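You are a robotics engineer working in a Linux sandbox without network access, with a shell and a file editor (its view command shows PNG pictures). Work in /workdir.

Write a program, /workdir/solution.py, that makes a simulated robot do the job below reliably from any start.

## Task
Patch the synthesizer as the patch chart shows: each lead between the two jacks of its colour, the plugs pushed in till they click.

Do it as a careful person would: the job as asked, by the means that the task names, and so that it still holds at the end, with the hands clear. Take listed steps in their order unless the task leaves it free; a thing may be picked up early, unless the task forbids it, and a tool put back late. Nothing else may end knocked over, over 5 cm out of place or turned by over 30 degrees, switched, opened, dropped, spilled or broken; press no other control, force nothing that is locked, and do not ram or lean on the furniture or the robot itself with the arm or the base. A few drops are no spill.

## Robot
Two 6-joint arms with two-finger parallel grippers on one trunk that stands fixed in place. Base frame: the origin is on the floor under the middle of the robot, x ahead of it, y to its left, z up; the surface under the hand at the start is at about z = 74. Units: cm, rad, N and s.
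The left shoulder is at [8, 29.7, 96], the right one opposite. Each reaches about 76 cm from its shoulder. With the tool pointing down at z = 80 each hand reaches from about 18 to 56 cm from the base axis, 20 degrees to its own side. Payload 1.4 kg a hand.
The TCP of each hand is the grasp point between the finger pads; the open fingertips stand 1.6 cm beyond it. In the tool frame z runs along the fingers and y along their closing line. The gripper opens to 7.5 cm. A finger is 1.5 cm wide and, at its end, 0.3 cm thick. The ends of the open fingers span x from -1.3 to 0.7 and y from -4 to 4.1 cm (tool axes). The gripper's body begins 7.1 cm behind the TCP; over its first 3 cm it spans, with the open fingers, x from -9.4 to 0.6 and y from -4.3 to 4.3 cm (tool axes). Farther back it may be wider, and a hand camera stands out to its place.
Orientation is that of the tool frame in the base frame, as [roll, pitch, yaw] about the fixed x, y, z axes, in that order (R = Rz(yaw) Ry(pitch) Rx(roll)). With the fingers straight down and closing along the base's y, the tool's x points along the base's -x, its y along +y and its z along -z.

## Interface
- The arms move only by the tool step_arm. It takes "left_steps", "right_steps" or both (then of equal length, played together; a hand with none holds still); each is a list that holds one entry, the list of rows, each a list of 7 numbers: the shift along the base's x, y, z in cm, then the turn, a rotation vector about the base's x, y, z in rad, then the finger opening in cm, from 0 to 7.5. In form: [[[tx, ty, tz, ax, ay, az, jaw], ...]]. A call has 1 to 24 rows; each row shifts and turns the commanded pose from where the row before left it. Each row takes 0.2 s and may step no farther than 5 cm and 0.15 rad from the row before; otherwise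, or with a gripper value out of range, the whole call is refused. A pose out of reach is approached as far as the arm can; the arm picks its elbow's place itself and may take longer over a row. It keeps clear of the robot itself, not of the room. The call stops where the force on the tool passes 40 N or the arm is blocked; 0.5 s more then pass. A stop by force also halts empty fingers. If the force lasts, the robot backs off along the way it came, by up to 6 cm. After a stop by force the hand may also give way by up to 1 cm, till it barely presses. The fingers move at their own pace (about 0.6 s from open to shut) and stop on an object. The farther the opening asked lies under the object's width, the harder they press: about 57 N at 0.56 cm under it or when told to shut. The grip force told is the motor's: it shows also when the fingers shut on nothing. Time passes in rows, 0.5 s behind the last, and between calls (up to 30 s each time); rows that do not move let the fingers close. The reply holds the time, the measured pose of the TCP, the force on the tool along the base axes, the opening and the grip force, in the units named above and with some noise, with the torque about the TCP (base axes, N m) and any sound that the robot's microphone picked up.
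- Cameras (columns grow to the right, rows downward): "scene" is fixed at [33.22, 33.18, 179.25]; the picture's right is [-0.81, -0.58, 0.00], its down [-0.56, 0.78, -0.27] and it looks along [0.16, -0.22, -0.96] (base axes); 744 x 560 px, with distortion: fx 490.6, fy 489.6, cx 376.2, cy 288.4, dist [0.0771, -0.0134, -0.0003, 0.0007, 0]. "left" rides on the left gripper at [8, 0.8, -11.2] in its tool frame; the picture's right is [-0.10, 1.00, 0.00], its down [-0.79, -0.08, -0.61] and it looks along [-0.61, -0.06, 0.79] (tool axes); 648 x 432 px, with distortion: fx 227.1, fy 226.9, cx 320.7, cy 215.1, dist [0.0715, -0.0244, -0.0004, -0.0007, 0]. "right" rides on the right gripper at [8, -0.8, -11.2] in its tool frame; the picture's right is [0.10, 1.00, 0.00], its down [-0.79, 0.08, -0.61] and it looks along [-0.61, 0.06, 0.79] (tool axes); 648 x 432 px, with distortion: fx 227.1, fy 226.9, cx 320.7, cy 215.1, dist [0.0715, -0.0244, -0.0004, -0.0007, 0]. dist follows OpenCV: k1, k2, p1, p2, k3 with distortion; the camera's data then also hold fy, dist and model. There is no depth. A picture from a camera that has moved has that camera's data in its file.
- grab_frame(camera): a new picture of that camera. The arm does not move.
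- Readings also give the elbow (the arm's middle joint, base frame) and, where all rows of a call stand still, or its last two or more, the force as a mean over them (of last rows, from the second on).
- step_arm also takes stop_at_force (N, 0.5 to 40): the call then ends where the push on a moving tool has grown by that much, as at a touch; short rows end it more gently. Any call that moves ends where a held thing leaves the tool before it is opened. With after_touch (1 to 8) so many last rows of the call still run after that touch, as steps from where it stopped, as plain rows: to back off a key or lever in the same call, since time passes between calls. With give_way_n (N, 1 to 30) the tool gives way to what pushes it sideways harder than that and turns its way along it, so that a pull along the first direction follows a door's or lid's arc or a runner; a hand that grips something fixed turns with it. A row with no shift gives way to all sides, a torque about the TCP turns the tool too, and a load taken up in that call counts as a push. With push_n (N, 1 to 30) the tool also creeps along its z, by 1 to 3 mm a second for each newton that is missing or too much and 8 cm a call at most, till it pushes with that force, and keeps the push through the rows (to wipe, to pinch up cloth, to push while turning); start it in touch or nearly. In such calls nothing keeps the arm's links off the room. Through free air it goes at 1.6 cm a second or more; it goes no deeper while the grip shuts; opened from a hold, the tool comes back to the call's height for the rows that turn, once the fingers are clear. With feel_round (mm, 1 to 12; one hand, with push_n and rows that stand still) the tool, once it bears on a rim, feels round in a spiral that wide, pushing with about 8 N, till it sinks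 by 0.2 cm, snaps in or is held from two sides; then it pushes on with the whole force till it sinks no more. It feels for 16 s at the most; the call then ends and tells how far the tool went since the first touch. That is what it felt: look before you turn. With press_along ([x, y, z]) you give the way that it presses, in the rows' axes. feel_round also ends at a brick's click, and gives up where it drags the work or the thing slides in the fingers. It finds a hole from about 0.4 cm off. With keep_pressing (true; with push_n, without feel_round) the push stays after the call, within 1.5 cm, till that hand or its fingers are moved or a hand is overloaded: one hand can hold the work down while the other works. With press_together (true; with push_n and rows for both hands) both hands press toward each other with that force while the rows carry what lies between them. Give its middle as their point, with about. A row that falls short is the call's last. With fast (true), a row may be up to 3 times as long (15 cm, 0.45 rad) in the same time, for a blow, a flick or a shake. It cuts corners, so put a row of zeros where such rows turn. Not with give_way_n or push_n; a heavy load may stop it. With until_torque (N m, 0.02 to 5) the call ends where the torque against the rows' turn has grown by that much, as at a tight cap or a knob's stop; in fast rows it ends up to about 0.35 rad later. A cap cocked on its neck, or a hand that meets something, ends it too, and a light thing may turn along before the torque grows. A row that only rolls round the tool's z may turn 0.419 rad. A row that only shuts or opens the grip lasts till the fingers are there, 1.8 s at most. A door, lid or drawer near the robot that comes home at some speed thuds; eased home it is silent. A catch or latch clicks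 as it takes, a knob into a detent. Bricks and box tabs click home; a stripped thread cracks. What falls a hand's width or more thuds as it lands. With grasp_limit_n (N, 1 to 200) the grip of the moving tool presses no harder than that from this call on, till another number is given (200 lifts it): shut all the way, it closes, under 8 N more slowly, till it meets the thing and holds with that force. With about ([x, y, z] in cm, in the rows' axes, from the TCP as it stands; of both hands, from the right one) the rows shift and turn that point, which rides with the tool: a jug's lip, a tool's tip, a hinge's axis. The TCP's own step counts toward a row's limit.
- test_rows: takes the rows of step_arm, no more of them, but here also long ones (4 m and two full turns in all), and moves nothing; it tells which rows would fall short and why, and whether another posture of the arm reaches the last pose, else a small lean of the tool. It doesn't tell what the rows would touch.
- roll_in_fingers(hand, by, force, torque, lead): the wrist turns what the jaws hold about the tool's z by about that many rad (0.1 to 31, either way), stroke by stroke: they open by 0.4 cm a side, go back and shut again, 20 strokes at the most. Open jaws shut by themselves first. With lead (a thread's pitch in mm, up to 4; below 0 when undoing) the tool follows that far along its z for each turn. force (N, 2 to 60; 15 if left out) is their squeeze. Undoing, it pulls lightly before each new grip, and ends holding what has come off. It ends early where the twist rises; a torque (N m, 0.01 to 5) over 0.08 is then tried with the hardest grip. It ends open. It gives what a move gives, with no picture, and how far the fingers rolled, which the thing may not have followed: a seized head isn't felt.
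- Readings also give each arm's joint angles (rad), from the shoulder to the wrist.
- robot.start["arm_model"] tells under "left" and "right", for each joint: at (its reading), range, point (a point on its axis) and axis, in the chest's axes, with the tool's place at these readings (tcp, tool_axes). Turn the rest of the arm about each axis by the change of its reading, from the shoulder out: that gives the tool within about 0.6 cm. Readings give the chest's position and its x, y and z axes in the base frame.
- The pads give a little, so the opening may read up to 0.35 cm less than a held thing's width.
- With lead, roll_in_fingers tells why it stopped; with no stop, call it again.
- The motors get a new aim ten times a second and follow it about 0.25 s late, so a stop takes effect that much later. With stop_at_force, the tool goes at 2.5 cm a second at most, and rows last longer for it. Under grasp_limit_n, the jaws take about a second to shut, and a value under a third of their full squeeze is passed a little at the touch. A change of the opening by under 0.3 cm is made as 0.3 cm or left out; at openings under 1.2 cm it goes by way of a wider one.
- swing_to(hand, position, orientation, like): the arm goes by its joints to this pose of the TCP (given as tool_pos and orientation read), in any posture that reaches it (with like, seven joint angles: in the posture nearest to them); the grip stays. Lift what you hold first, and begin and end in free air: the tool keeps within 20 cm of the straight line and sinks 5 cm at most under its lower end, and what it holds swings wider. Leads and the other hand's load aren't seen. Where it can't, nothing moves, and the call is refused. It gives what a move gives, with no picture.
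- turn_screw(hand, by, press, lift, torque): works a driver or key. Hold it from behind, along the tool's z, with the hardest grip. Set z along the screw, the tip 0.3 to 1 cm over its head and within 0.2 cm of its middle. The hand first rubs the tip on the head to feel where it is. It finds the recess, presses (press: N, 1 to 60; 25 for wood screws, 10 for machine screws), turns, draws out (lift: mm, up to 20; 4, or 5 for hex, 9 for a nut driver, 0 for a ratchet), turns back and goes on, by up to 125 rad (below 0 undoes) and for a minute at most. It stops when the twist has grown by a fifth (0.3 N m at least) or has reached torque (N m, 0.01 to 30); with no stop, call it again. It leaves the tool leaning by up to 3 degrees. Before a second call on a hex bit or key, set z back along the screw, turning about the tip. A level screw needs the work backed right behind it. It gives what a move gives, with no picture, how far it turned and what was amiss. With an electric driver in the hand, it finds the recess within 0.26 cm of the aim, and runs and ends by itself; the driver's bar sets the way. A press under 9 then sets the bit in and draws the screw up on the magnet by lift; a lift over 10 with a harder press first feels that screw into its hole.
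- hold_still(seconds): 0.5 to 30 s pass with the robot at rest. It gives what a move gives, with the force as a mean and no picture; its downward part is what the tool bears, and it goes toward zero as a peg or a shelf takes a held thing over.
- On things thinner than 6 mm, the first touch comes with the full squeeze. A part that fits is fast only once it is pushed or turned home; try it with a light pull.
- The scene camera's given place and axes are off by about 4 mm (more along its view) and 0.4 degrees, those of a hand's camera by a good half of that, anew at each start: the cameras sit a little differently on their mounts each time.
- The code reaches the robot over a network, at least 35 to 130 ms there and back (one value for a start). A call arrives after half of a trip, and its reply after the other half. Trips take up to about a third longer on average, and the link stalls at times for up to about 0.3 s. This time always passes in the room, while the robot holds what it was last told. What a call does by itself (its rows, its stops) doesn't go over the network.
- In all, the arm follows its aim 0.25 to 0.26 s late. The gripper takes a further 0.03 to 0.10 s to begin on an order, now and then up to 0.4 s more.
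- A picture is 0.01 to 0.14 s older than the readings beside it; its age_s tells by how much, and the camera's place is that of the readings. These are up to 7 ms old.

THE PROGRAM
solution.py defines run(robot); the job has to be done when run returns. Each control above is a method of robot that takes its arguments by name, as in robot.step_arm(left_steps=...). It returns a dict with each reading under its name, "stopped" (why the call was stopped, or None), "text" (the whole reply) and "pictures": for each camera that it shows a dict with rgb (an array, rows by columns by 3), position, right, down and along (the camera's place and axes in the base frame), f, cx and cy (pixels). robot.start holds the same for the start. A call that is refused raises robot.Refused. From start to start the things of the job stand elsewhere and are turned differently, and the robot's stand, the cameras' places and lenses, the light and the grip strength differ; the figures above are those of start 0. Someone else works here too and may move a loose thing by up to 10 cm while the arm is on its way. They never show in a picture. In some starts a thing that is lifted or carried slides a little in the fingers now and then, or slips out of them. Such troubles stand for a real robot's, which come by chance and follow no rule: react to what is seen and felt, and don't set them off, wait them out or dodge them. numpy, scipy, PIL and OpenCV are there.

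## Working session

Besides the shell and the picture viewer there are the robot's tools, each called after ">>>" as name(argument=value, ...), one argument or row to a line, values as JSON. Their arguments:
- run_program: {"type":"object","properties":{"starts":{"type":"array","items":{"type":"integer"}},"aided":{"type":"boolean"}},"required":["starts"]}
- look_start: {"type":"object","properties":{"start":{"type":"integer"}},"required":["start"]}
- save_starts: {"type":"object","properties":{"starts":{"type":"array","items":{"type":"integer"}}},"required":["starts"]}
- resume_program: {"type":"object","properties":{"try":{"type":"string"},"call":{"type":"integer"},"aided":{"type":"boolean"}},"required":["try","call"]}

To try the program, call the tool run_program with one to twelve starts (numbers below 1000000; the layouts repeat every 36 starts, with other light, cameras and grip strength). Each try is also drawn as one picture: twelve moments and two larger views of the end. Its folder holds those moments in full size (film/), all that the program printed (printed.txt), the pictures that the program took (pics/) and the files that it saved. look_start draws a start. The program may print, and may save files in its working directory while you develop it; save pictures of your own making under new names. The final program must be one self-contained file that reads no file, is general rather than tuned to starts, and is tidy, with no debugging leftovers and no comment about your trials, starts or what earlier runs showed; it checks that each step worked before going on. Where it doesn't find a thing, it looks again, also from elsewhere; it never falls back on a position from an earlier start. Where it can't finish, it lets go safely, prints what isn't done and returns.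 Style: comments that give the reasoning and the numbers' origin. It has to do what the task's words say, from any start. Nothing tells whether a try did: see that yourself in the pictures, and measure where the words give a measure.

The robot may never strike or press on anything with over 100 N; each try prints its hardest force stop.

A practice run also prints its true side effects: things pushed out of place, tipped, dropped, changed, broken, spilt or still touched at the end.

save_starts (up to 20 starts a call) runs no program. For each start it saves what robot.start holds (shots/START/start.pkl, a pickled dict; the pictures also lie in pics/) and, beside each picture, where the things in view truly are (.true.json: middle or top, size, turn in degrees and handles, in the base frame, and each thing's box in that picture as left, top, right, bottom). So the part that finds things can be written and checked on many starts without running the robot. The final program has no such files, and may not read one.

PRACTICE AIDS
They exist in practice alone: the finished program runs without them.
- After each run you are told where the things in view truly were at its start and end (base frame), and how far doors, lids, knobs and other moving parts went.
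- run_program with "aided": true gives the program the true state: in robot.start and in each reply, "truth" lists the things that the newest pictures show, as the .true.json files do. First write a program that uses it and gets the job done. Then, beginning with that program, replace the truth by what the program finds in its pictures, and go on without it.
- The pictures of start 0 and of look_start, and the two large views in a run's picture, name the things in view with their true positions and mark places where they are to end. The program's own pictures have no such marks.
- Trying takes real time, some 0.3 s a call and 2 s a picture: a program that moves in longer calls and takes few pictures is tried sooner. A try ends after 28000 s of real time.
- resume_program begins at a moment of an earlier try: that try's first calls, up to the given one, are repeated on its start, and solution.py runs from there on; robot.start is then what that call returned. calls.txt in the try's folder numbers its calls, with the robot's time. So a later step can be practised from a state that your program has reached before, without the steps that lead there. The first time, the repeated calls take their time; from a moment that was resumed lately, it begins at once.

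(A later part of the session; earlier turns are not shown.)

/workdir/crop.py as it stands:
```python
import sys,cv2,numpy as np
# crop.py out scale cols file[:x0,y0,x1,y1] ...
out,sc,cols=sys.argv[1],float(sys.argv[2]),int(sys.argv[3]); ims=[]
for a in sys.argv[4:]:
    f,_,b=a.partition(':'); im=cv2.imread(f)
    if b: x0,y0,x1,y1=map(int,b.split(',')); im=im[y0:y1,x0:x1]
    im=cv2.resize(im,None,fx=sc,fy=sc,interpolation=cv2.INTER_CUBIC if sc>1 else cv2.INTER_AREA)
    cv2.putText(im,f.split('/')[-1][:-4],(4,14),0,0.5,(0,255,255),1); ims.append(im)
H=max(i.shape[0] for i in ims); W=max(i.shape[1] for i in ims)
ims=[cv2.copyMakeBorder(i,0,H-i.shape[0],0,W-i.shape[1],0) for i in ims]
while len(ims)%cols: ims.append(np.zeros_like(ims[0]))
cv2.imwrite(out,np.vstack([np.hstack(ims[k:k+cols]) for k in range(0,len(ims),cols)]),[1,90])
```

View /workdir/v/a.jpg

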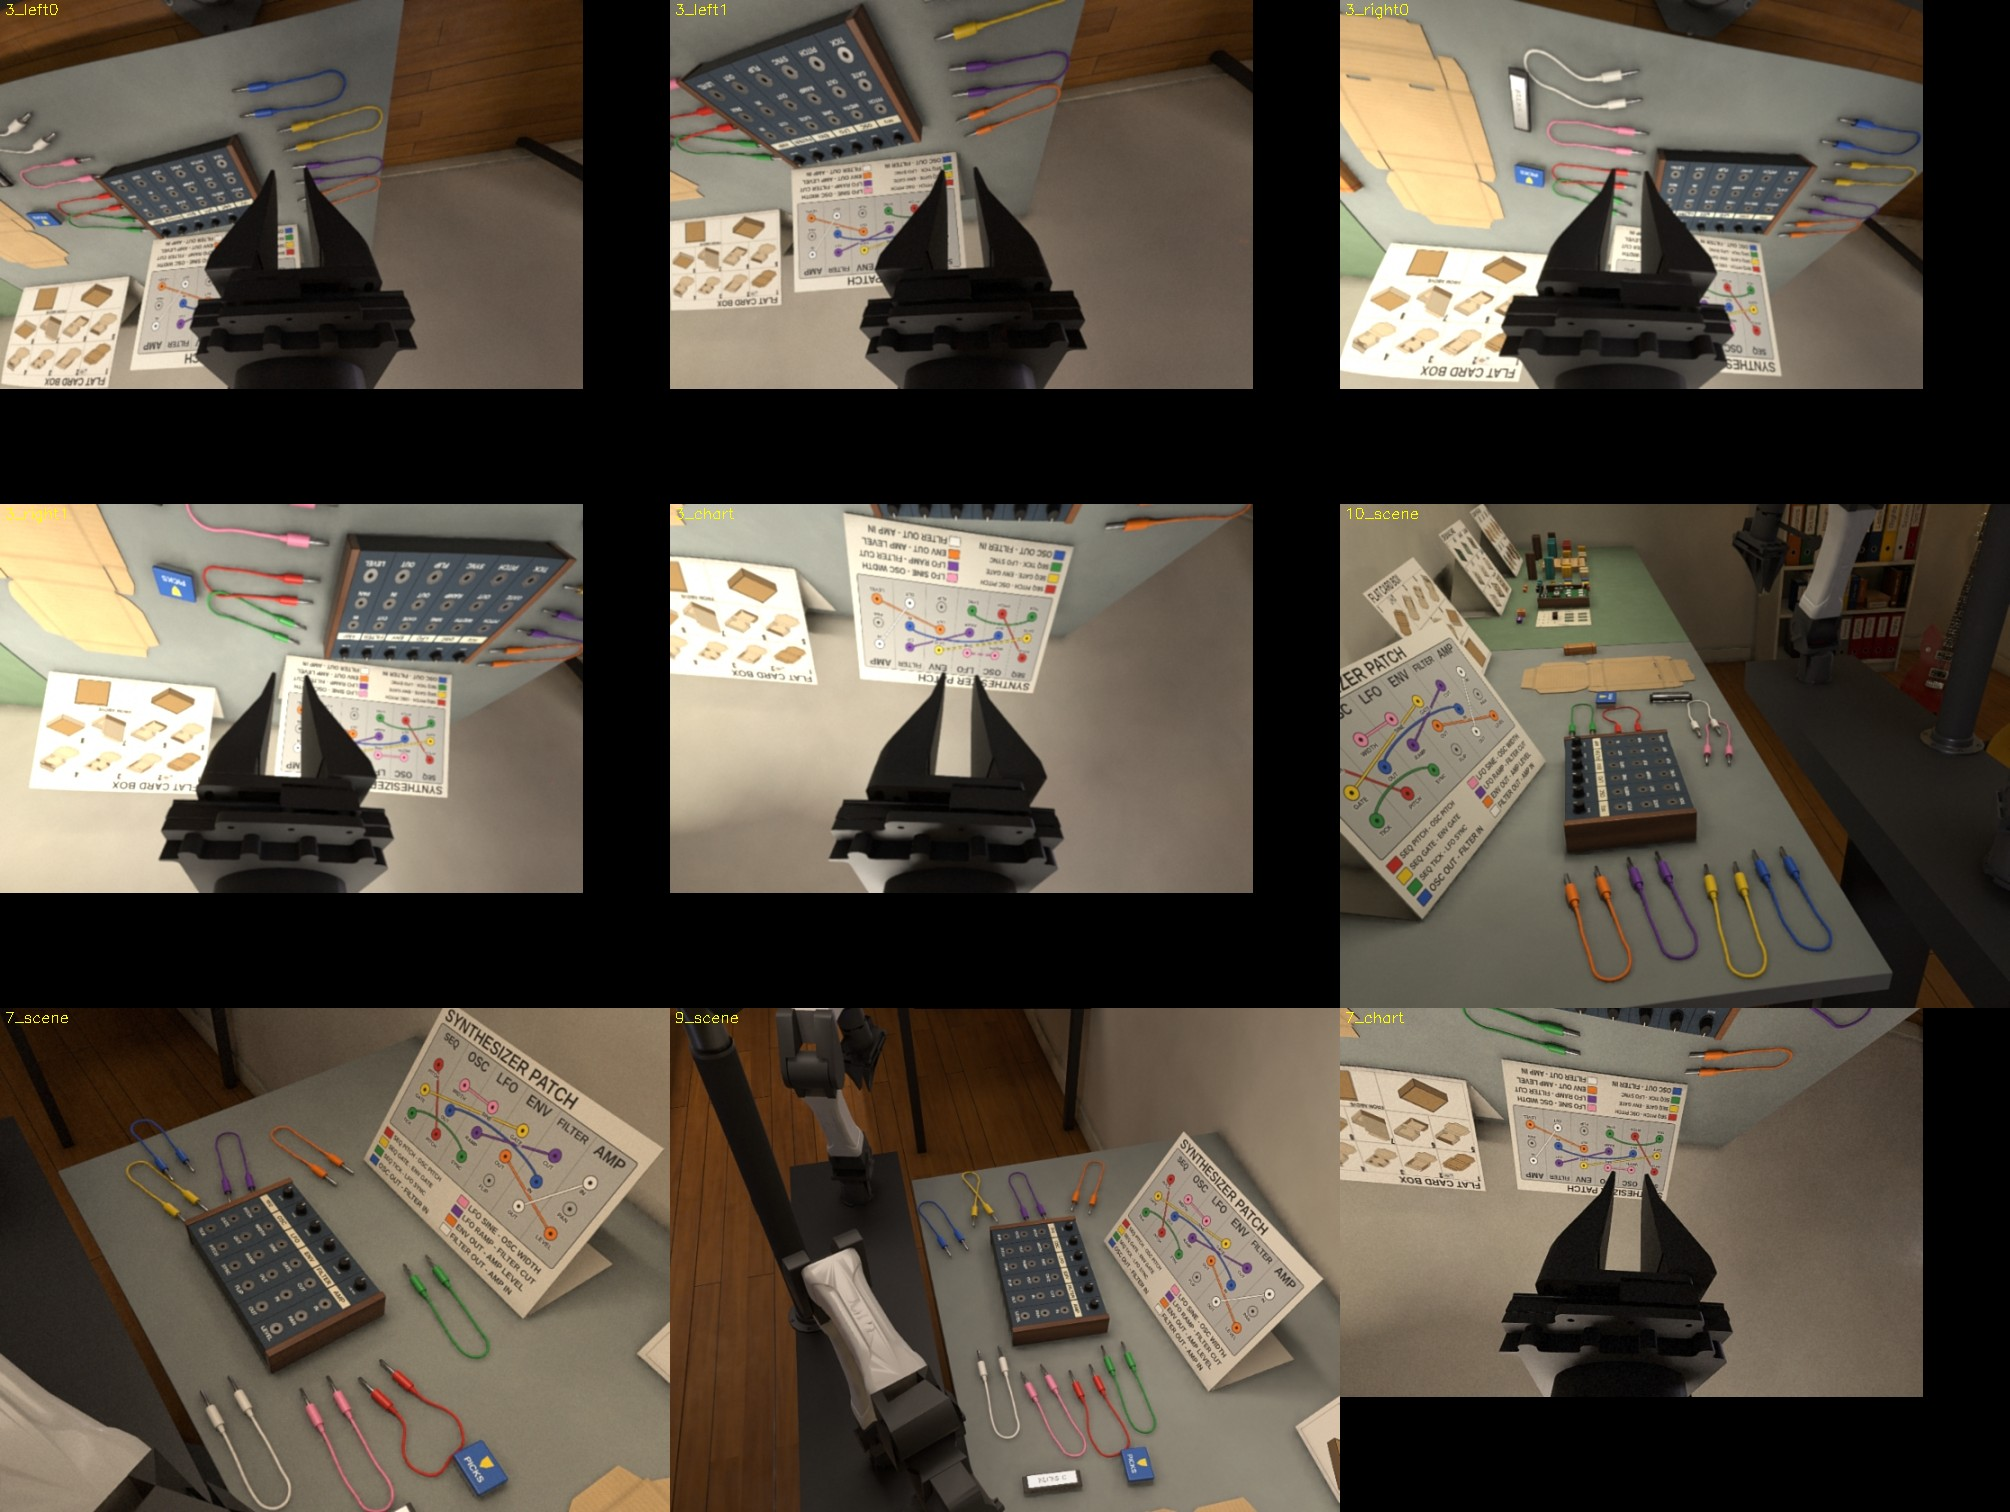

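>>> run_program(
  starts=[1,4,6,8,10,17,21,25,30,34],
)

```text
start 1: the program ran to its end; ended at 66 s after 41 calls; force stops 0; side effects: none; picture: runs/019_start1/film.png
truly, at the start (base frame, cm): red patch lead middle [43.4, -50.8, 74.4]; red plug middle [42.9, -41.2, 74.7], turned -57.0 degrees; red plug middle [47.1, -41.1, 74.7], turned -19.0 degrees; yellow patch lead middle [34.8, 15.8, 74.3]; yellow plug middle [32.2, 5.9, 74.7], turned 2.0 degrees; yellow plug middle [36.5, 5.9, 74.7], turned -171.0 degrees; green patch lead middle [55.6, -51.0, 74.3]; green plug middle [52.6, -41.3, 74.7], turned -24.0 degrees; green plug middle [56.8, -40.9, 74.7], turned -67.0 degrees; blue patch lead middle [31.5, 3.6, 74.3]; blue plug middle [25.4, -4.5, 74.7], turned -82.0 degrees; blue plug middle [29.1, -6.3, 74.7], turned -46.0 degrees; pink patch lead middle [36.9, -50.6, 74.3]; pink plug middle [33.3, -41.1, 74.7], turned -17.0 degrees; pink plug middle [37.4, -40.5, 74.7], turned -18.0 degrees; purple patch lead middle [46.5, 16.5, 74.3]
truly, at the end (base frame, cm): red patch lead middle [43.4, -50.8, 74.4]; red plug middle [42.9, -41.2, 74.7], turned -57.0 degrees; red plug middle [47.1, -41.1, 74.7], turned -19.0 degrees; yellow patch lead middle [34.8, 15.8, 74.3]; yellow plug middle [32.2, 5.9, 74.7], turned 2.0 degrees; yellow plug middle [36.5, 5.9, 74.7], turned -171.0 degrees; green patch lead middle [55.6, -51.0, 74.3]; green plug middle [52.6, -41.3, 74.7], turned -24.0 degrees; green plug middle [56.8, -40.9, 74.7], turned -67.0 degrees; blue patch lead middle [31.5, 3.6, 74.3]; pink patch lead middle [36.9, -50.6, 74.3]; pink plug middle [33.3, -41.1, 74.7], turned -17.0 degrees; pink plug middle [37.4, -40.5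, 74.7], turned -18.0 degrees; purple patch lead middle [46.5, 16.5, 74.3]; purple plug middle [41.5, 7.6, 74.7], turned -31.0 degrees; purple plug middle [45.4, 6.3, 74.7], turned -177.0 degrees
66.3

start 4: the program ran to its end; ended at 64 s after 41 calls; force stops 0; side effects: none; picture: runs/019_start4/film.png
truly, at the start (base frame, cm): red patch lead middle [48.6, -41.9, 75.1]; red plug middle [48.2, -32.0, 74.7], turned 10.0 degrees; red plug middle [51.9, -33.1, 74.7], turned -24.0 degrees; yellow patch lead middle [41.2, 27.4, 74.3]; yellow plug middle [38.3, 17.6, 74.7], turned -30.0 degrees; yellow plug middle [42.5, 17.2, 74.7], turned -85.0 degrees; green patch lead middle [66.1, -29.5, 74.3]; green plug middle [62.3, -20.0, 74.7], turned -19.0 degrees; green plug middle [66.4, -19.3, 74.7], turned -62.0 degrees; blue patch lead middle [30.0, 24.1, 74.3]; blue plug middle [29.1, 14.0, 74.7], turned -72.0 degrees; blue plug middle [33.3, 14.5, 74.7], turned -15.0 degrees; pink patch lead middle [40.8, -38.2, 74.3]; pink plug middle [37.6, -28.5, 74.7], turned -114.0 degrees; pink plug middle [41.9, -28.2, 74.7], turned -16.0 degrees; purple patch lead middle [50.5, 27.2, 74.3]
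truly, at the end (base frame, cm): red patch lead middle [48.6, -41.9, 75.1]; red plug middle [48.2, -32.0, 74.7], turned 10.0 degrees; red plug middle [51.9, -33.1, 74.7], turned -24.0 degrees; yellow patch lead middle [41.2, 27.4, 74.3]; yellow plug middle [38.3, 17.6, 74.7], turned -30.0 degrees; yellow plug middle [42.5, 17.2, 74.7], turned -85.0 degrees; green patch lead middle [66.1, -29.5, 74.3]; green plug middle [62.3, -20.0, 74.7], turned -19.0 degrees; green plug middle [66.4, -19.3, 74.7], turned -62.0 degrees; blue patch lead middle [30.0, 24.1, 74.3]; blue plug middle [29.1, 14.0, 74.7], turned -72.0 degrees; blue plug middle [33.3, 14.5, 74.7], turned -15.0 degrees; pink patch lead middle [40.8, -38.2, 74.3]; pink plug middle [37.6, -28.5, 74.7], turned -114.0 degrees; pink plug middle [41.9, -28.2, 74.7], turned -16.0 degrees; purple patch lead middle [50.5, 27.2, 74.3]
64.3

start 6: the program ran to its end; ended at 64 s after 40 calls; force stops 0; side effects: none; picture: runs/019_start6/film.png
truly, at the start (base frame, cm): red patch lead middle [49.0, -34.6, 74.3]; red plug middle [46.6, -25.2, 74.7], turned -16.0 degrees; red plug middle [50.8, -24.8, 74.7], turned -14.0 degrees; yellow patch lead middle [39.7, 35.4, 74.3]; yellow plug middle [38.5, 25.3, 74.7], turned -23.0 degrees; yellow plug middle [42.7, 25.7, 74.7], turned -67.0 degrees; green patch lead middle [56.2, -33.1, 74.3]; green plug middle [55.5, -23.0, 74.7], turned -35.0 degrees; green plug middle [59.7, -23.5, 74.7], turned -79.0 degrees; blue patch lead middle [31.2, 34.5, 74.3]; blue plug middle [29.5, 24.5, 74.7], turned -77.0 degrees; blue plug middle [33.7, 24.6, 74.7], turned -20.0 degrees; pink patch lead middle [39.1, -36.1, 74.3]; pink plug middle [36.5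, -26.6, 74.7], turned -22.0 degrees; pink plug middle [40.6, -26.7, 74.7], turned -140.0 degrees; purple patch lead middle [49.2, 32.0, 74.3]
truly, at the end (base frame, cm): red patch lead middle [49.0, -34.6, 74.3]; red plug middle [46.6, -25.2, 74.7], turned -16.0 degrees; red plug middle [50.8, -24.8, 74.7], turned -14.0 degrees; yellow patch lead middle [39.7, 35.4, 74.3]; yellow plug middle [38.5, 25.3, 74.7], turned -23.0 degrees; yellow plug middle [42.7, 25.7, 74.7], turned -67.0 degrees; green patch lead middle [56.2, -33.1, 74.3]; green plug middle [55.5, -23.0, 74.7], turned -35.0 degrees; green plug middle [59.7, -23.5, 74.7], turned -79.0 degrees; blue patch lead middle [31.2, 34.5, 74.3]; blue plug middle [29.5, 24.5, 74.7], turned -77.0 degrees; pink patch lead middle [39.1, -36.1, 74.3]; pink plug middle [36.5, -26.6, 74.7], turned -22.0 degrees; pink plug middle [40.6, -26.7, 74.7], turned -140.0 degrees; purple patch lead middle [49.2, 32.0, 74.3]; purple plug middle [47.7, 21.9, 74.7], turned -22.0 degrees
63.9

start 8: the program ran to its end; ended at 66 s after 41 calls; force stops 0; side effects: none; picture: runs/019_start8/film.png
truly, at the start (base frame, cm): red patch lead middle [47.8, -37.8, 74.3]; red plug middle [47.1, -27.6, 74.7], turned -129.0 degrees; red plug middle [51.2, -28.2, 74.7], turned -33.0 degrees; yellow patch lead middle [38.7, 29.1, 74.3]; yellow plug middle [38.3, 19.0, 74.7], turned -15.0 degrees; yellow plug middle [42.4, 19.7, 74.7], turned -71.0 degrees; green patch lead middle [60.7, -37.4, 74.3]; green plug middle [59.1, -27.3, 74.7], turned -32.0 degrees; green plug middle [63.3, -27.5, 74.7], turned -75.0 degrees; blue patch lead middle [30.0, 29.6, 74.3]; blue plug middle [26.7, 20.0, 74.7],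 turned -85.0 degrees; blue plug middle [30.9, 19.5, 74.7], turned -28.0 degrees; pink patch lead middle [41.7, -38.4, 74.3]; pink plug middle [37.8, -29.0, 74.7], turned -17.0 degrees; pink plug middle [42.0, -28.2, 74.7], turned -20.0 degrees; purple patch lead middle [48.1, 30.3, 74.3]
truly, at the end (base frame, cm): red patch lead middle [47.8, -37.8, 74.3]; red plug middle [47.1, -27.6, 74.7], turned -129.0 degrees; red plug middle [51.2, -28.2, 74.7], turned -33.0 degrees; yellow patch lead middle [38.7, 29.1, 74.3]; yellow plug middle [38.3, 19.0, 74.7], turned -15.0 degrees; yellow plug middle [42.4, 19.7, 74.7], turned -71.0 degrees; green patch lead middle [60.7, -37.4, 74.3]; green plug middle [59.1, -27.3, 74.7], turned -32.0 degrees; green plug middle [63.3, -27.5, 74.7], turned -75.0 degrees; blue patch lead middle [30.0, 29.6, 74.3]; blue plug middle [26.7, 20.0, 74.7], turned -85.0 degrees; blue plug middle [30.9, 19.5, 74.7], turned -28.0 degrees; pink patch lead middle [41.7, -38.4, 74.3]; pink plug middle [37.8, -29.0, 74.7], turned -17.0 degrees; pink plug middle [42.0, -28.2, 74.7], turned -20.0 degrees; purple patch lead middle [48.1, 30.3, 74.3]
66.1

start 10: the program ran to its end; ended at 68 s after 41 calls; force stops 0; side effects: none; picture: runs/019_start10/film.png
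truly, at the start (base frame, cm): red patch lead middle [43.4, -45.1, 74.3]; red plug middle [40.7, -35.6, 74.7], turned -36.0 degrees; red plug middle [44.9, -35.6, 74.7], turned -85.0 degrees; yellow patch lead middle [34.2, 23.5, 74.3]; yellow plug middle [31.7, 13.6, 74.7], turned -27.0 degrees; yellow plug middle [35.9, 13.4, 74.7], turned -83.0 degrees; green patch lead middle [52.3, -47.4, 74.3]; green plug middle [50.2, -37.4, 74.7], turned -30.0 degrees; green plug middle [54.4, -37.4, 74.7], turned -72.0 degrees; blue patch lead middle [25.9, 21.2, 74.3]; blue plug middle [24.0, 11.2, 74.7], turned -77.0 degrees; blue plug middle [28.2, 11.3, 74.7], turned -20.0 degrees; pink patch lead middle [24.4, -32.4, 74.3]; pink plug middle [24.6, -22.2, 74.7], turned -61.0 degrees; pink plug middle [28.7, -23.2, 74.7], turned -47.0 degrees; purple patch lead middle [42.3, 19.6, 74.3]
truly, at the end (base frame, cm): red patch lead middle [43.4, -45.1, 74.3]; red plug middle [40.7, -35.6, 74.7], turned -36.0 degrees; red plug middle [44.9, -35.6, 74.7], turned -85.0 degrees; yellow patch lead middle [34.2, 23.5, 74.3]; yellow plug middle [31.7, 13.6, 74.7], turned -27.0 degrees; yellow plug middle [35.9, 13.4, 74.7], turned -83.0 degrees; green patch lead middle [52.3, -47.4, 74.3]; green plug middle [50.2, -37.4, 74.7], turned -30.0 degrees; green plug middle [54.4, -37.4, 74.7], turned -72.0 degrees; blue patch lead middle [25.9, 21.2, 74.3]; blue plug middle [24.0, 11.2, 74.7], turned -77.0 degrees; blue plug middle [28.2, 11.3, 74.7], turned -20.0 degrees; pink patch lead middle [24.4, -32.4, 74.3]; pink plug middle [24.6, -22.2, 74.7], turned -61.0 degrees; pink plug middle [28.7, -23.2, 74.7], turned -47.0 degrees; purple patch lead middle [42.3, 19.6, 74.3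]
67.5

start 17: the program ran to its end; ended at 65 s after 41 calls; force stops 0; side effects: none; picture: runs/019_start17/film.png
truly, at the start (base frame, cm): red patch lead middle [43.3, -36.8, 74.3]; red plug middle [41.5, -26.8, 74.7], turned -125.0 degrees; red plug middle [45.7, -26.9, 74.7], turned -25.0 degrees; yellow patch lead middle [25.4, 15.2, 74.3]; yellow plug middle [22.1, 5.5, 74.7], turned -32.0 degrees; yellow plug middle [26.3, 5.0, 74.7], turned -87.0 degrees; green patch lead middle [63.5, -37.5, 74.3]; green plug middle [57.6, -29.3, 74.7], turned -5.0 degrees; green plug middle [61.4, -27.6, 74.7], turned -48.0 degrees; blue patch lead middle [36.4, 24.2, 74.3]; blue plug middle [34.4, 14.3, 74.7], turned -78.0 degrees; blue plug middle [38.6, 14.3, 74.7], turned -22.0 degrees; pink patch lead middle [35.6, -36.6, 74.3]; pink plug middle [33.7, -26.6, 74.7], turned -30.0 degrees; pink plug middle [37.9, -26.7, 74.7], turned -26.0 degrees; purple patch lead middle [44.8, 27.8, 74.3]
truly, at the end (base frame, cm): red patch lead middle [43.3, -36.8, 74.3]; red plug middle [41.5, -26.8, 74.7], turned -125.0 degrees; red plug middle [45.7, -26.9, 74.7], turned -25.0 degrees; yellow patch lead middle [25.4, 15.2, 74.3]; yellow plug middle [22.1, 5.5, 74.7], turned -32.0 degrees; yellow plug middle [26.3, 5.0, 74.7], turned -87.0 degrees; green patch lead middle [63.5, -37.5, 74.3]; green plug middle [57.6, -29.3, 74.7], turned -5.0 degrees; green plug middle [61.4, -27.6, 74.7], turned -48.0 degrees; blue patch lead middle [36.4, 24.2, 74.3]; blue plug middle [34.4, 14.3, 74.7], turned -78.0 degrees; blue plug middle [38.6, 14.3, 74.7], turned -22.0 degrees; pink patch lead middle [35.6, -36.6, 74.3]; pink plug middle [33.7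, -26.6, 74.7], turned -30.0 degrees; pink plug middle [37.9, -26.7, 74.7], turned -26.0 degrees; purple patch lead middle [44.8, 27.8, 74.3]
65.3

start 21: the program ran to its end; ended at 63 s after 41 calls; force stops 0; side effects: none; picture: runs/019_start21/film.png
truly, at the start (base frame, cm): red patch lead middle [43.7, -45.6, 74.3]; red plug middle [40.9, -36.6, 74.7], turned -27.0 degrees; red plug middle [45.1, -36.3, 74.7], turned -47.0 degrees; yellow patch lead middle [37.2, 24.7, 74.3]; yellow plug middle [32.6, 15.7, 74.7], turned -40.0 degrees; yellow plug middle [36.6, 14.6, 74.7], turned -96.0 degrees; green patch lead middle [50.9, -47.1, 74.3]; green plug middle [49.9, -36.8, 74.7], turned -24.0 degrees; green plug middle [54.0, -37.9, 74.7], turned -128.0 degrees; blue patch lead middle [23.2, 8.6, 74.3]; blue plug middle [21.1, -1.3, 74.7], turned -79.0 degrees; blue plug middle [25.3, -1.3, 74.7], turned -22.0 degrees; pink patch lead middle [26.4, -30.7, 74.3]; pink plug middle [21.6, -21.6, 74.7], turned -2.0 degrees; pink plug middle [25.7, -20.9, 74.7], turned -13.0 degrees; purple patch lead middle [44.1, 22.0, 74.3]
truly, at the end (base frame, cm): red patch lead middle [43.7, -45.6, 74.3]; red plug middle [40.9, -36.6, 74.7], turned -27.0 degrees; red plug middle [45.1, -36.3, 74.7], turned -47.0 degrees; yellow patch lead middle [37.2, 24.7, 74.3]; yellow plug middle [32.6, 15.7, 74.7], turned -40.0 degrees; yellow plug middle [36.6, 14.6, 74.7], turned -96.0 degrees; green patch lead middle [50.9, -47.1, 74.3]; green plug middle [49.9, -36.8, 74.7], turned -24.0 degrees; green plug middle [54.0, -37.9, 74.7], turned -128.0 degrees; blue patch lead middle [23.2, 8.6, 74.3]; blue plug middle [21.1, -1.3, 74.7], turned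 -79.0 degrees; blue plug middle [25.3, -1.3, 74.7], turned -22.0 degrees; pink patch lead middle [26.4, -30.7, 74.3]; pink plug middle [21.6, -21.6, 74.7], turned -2.0 degrees; pink plug middle [25.7, -20.9, 74.7], turned -13.0 degrees; purple patch lead middle [44.1, 22.0, 74.3]
63.2

start 25: the program crashed; ended at 22 s after 11 calls; force stops 0; side effects: none; picture: runs/019_start25/film.png
truly, at the start (base frame, cm): red patch lead middle [44.1, -44.3, 74.3]; red plug middle [41.7, -34.8, 74.7], turned -13.0 degrees; red plug middle [45.8, -34.4, 74.7], turned -7.0 degrees; yellow patch lead middle [34.5, 20.8, 74.3]; yellow plug middle [31.4, 11.1, 74.7], turned -31.0 degrees; yellow plug middle [35.6, 10.7, 74.7], turned -86.0 degrees; green patch lead middle [54.3, -42.3, 74.3]; green plug middle [50.2, -33.0, 74.7], turned -17.0 degrees; green plug middle [54.3, -32.1, 74.7], turned -60.0 degrees; blue patch lead middle [22.6, 15.6, 74.3]; blue plug middle [21.1, 5.5, 74.7], turned -75.0 degrees; blue plug middle [25.3, 5.8, 74.7], turned -18.0 degrees; pink patch lead middle [35.3, -41.8, 74.3]; pink plug middle [31.8, -32.2, 74.7], turned -22.0 degrees; pink plug middle [36.0, -31.6, 74.7], turned -17.0 degrees; purple patch lead middle [41.5, 24.5, 74.3]
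truly, at the end (base frame, cm): red patch lead middle [44.1, -44.3, 74.3]; red plug middle [41.7, -34.8, 74.7], turned -13.0 degrees; red plug middle [45.8, -34.4, 74.7], turned -7.0 degrees; yellow patch lead middle [34.5, 20.8, 74.3]; yellow plug middle [31.4, 11.1, 74.7], turned -31.0 degrees; yellow plug middle [35.6, 10.7, 74.7], turned -86.0 degrees; green patch lead middle [54.3, -42.3, 74.3]; green plug middle [50.2, -33.0, 74.7], turned -17.0 degrees; green plug middle [54.3, -32.1, 74.7], turned -60.0 degrees; blue plug middle [25.3, 5.8, 74.7], turned -18.0 degrees; pink patch lead middle [35.3, -41.8, 74.3]; pink plug middle [31.8, -32.2, 74.7], turned -22.0 degrees; pink plug middle [36.0, -31.6, 74.7], turned -17.0 degrees; purple patch lead middle [41.5, 24.5, 74.3]; purple plug middle [40.9, 14.3, 74.7], turned -16.0 degrees; purple plug middle [45.1, 15.0, 74.7], turned -72.0 degrees
Traceback (most recent call last):
  File "solution.py", line 6, in run
    panel=survey(rig)
  File "/workdir/core.py", line 586, in survey
    raise Trouble(f'the {hand.name} camera does not make out the jacks')
core.Trouble: the left camera does not make out the jacks

start 30: the program ran to its end; ended at 63 s after 41 calls; force stops 0; side effects: none; picture: runs/019_start30/film.png
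truly, at the start (base frame, cm): red patch lead middle [40.0, -43.3, 74.3]; red plug middle [40.9, -33.1, 74.7], turned -141.0 degrees; red plug middle [44.9, -34.4, 74.7], turned -41.0 degrees; yellow patch lead middle [30.2, 10.0, 74.3]; yellow plug middle [24.6, 1.5, 74.7], turned -53.0 degrees; yellow plug middle [28.6, 0.0, 74.7], turned -124.0 degrees; green patch lead middle [59.6, -44.4, 74.3]; green plug middle [54.6, -35.5, 74.7], turned -12.0 degrees; green plug middle [58.6, -34.2, 74.7], turned -55.0 degrees; blue patch lead middle [28.9, 23.4, 74.3]; blue plug middle [24.0, 14.5, 74.7], turned -95.0 degrees; blue plug middle [28.0, 13.3, 74.7], turned -38.0 degrees; pink patch lead middle [32.3, -38.7, 74.3]; pink plug middle [31.7, -28.5, 74.7], turned -38.0 degrees; pink plug middle [35.9, -29.2, 74.7], turned -33.0 degrees; purple patch lead middle [44.6, 21.5, 74.3]
truly, at the end (base frame, cm): red patch lead middle [40.0, -43.3, 74.3]; red plug middle [40.9, -33.1, 74.7], turned -141.0 degrees; red plug middle [44.9, -34.4, 74.7], turned -41.0 degrees; yellow patch lead middle [30.2, 10.0, 74.3]; yellow plug middle [24.6, 1.5, 74.7], turned -53.0 degrees; yellow plug middle [28.6, 0.0, 74.7], turned -124.0 degrees; green patch lead middle [59.6, -44.4, 74.3]; green plug middle [54.6, -35.5, 74.7], turned -12.0 degrees; green plug middle [58.6, -34.2, 74.7], turned -55.0 degrees; blue patch lead middle [28.9, 23.4, 74.3]; blue plug middle [24.0, 14.5, 74.7], turned -95.0 degrees; blue plug middle [28.0, 13.3, 74.7], turned -38.0 degrees; pink patch lead middle [32.3, -38.7, 74.3]; pink plug middle [31.7, -28.5, 74.7], turned -38.0 degrees; pink plug middle [35.9, -29.2, 74.7], turned -33.0 degrees; purple patch lead middle [44.6, 21.5, 74.3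]
truly, parts that move: synthesizer speed knob turns from 0 (shut) to 270 (open) degrees: 135 at the start, 135 to 135 on the way, 135 at the end
62.8

start 34: the program ran to its end; ended at 61 s after 41 calls; force stops 0; side effects: none; picture: runs/019_start34/film.png
truly, at the start (base frame, cm): red patch lead middle [54.7, -50.8, 75.1]; red plug middle [51.3, -41.3, 74.7], turned -165.0 degrees; red plug middle [55.5, -40.7, 74.7], turned -99.0 degrees; yellow patch lead middle [44.2, 13.8, 74.4]; yellow plug middle [43.6, 3.9, 74.7], turned 130.0 degrees; yellow plug middle [47.2, 4.0, 74.7], turned -168.0 degrees; green patch lead middle [59.2, -48.2, 74.3]; green plug middle [62.9, -38.8, 74.7], turned -62.0 degrees; green plug middle [66.4, -41.1, 74.7], turned -108.0 degrees; blue patch lead middle [39.4, 12.0, 74.5]; blue plug middle [33.8, 3.5, 74.7], turned 157.0 degrees; blue plug middle [37.6, 2.0, 74.7], turned 160.0 degrees; pink patch lead middle [44.7, -50.1, 74.3]; pink plug middle [42.6, -40.2, 74.7], turned -14.0 degrees; pink plug middle [46.8, -40.2, 74.7], turned -16.0 degrees; purple patch lead middle [54.4, 16.1, 74.3]
truly, at the end (base frame, cm): red patch lead middle [54.7, -50.8, 75.1]; red plug middle [51.3, -41.3, 74.7], turned -165.0 degrees; red plug middle [55.5, -40.7, 74.7], turned -99.0 degrees; yellow patch lead middle [44.2, 13.8, 74.4]; yellow plug middle [43.6, 3.9, 74.7], turned 130.0 degrees; yellow plug middle [47.2, 4.0, 74.7], turned -168.0 degrees; green patch lead middle [59.2, -48.2, 74.3]; green plug middle [62.9, -38.8, 74.7], turned -62.0 degrees; green plug middle [66.4, -41.1, 74.7], turned -108.0 degrees; blue patch lead middle [39.4, 12.0, 74.5]; blue plug middle [33.8, 3.5, 74.7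], turned 157.0 degrees; blue plug middle [37.6, 2.0, 74.7], turned 160.0 degrees; pink patch lead middle [44.7, -50.1, 74.3]; pink plug middle [42.6, -40.2, 74.7], turned -14.0 degrees; pink plug middle [46.8, -40.2, 74.7], turned -16.0 degrees; purple patch lead middle [54.4, 16.1, 74.3]
61.4
```

```bash
cd /workdir && python3 crop.py v/a.jpg 4 4 runs/014_start0/pics/028_left.png:295,95,375,235 runs/014_start0/pics/047_right.png:295,60,375,200 runs/014_start0/pics/056_right.png:285,125,365,265 runs/010_start0/pics/002_right.png:250,80,390,220
```

```text
(no output)
```

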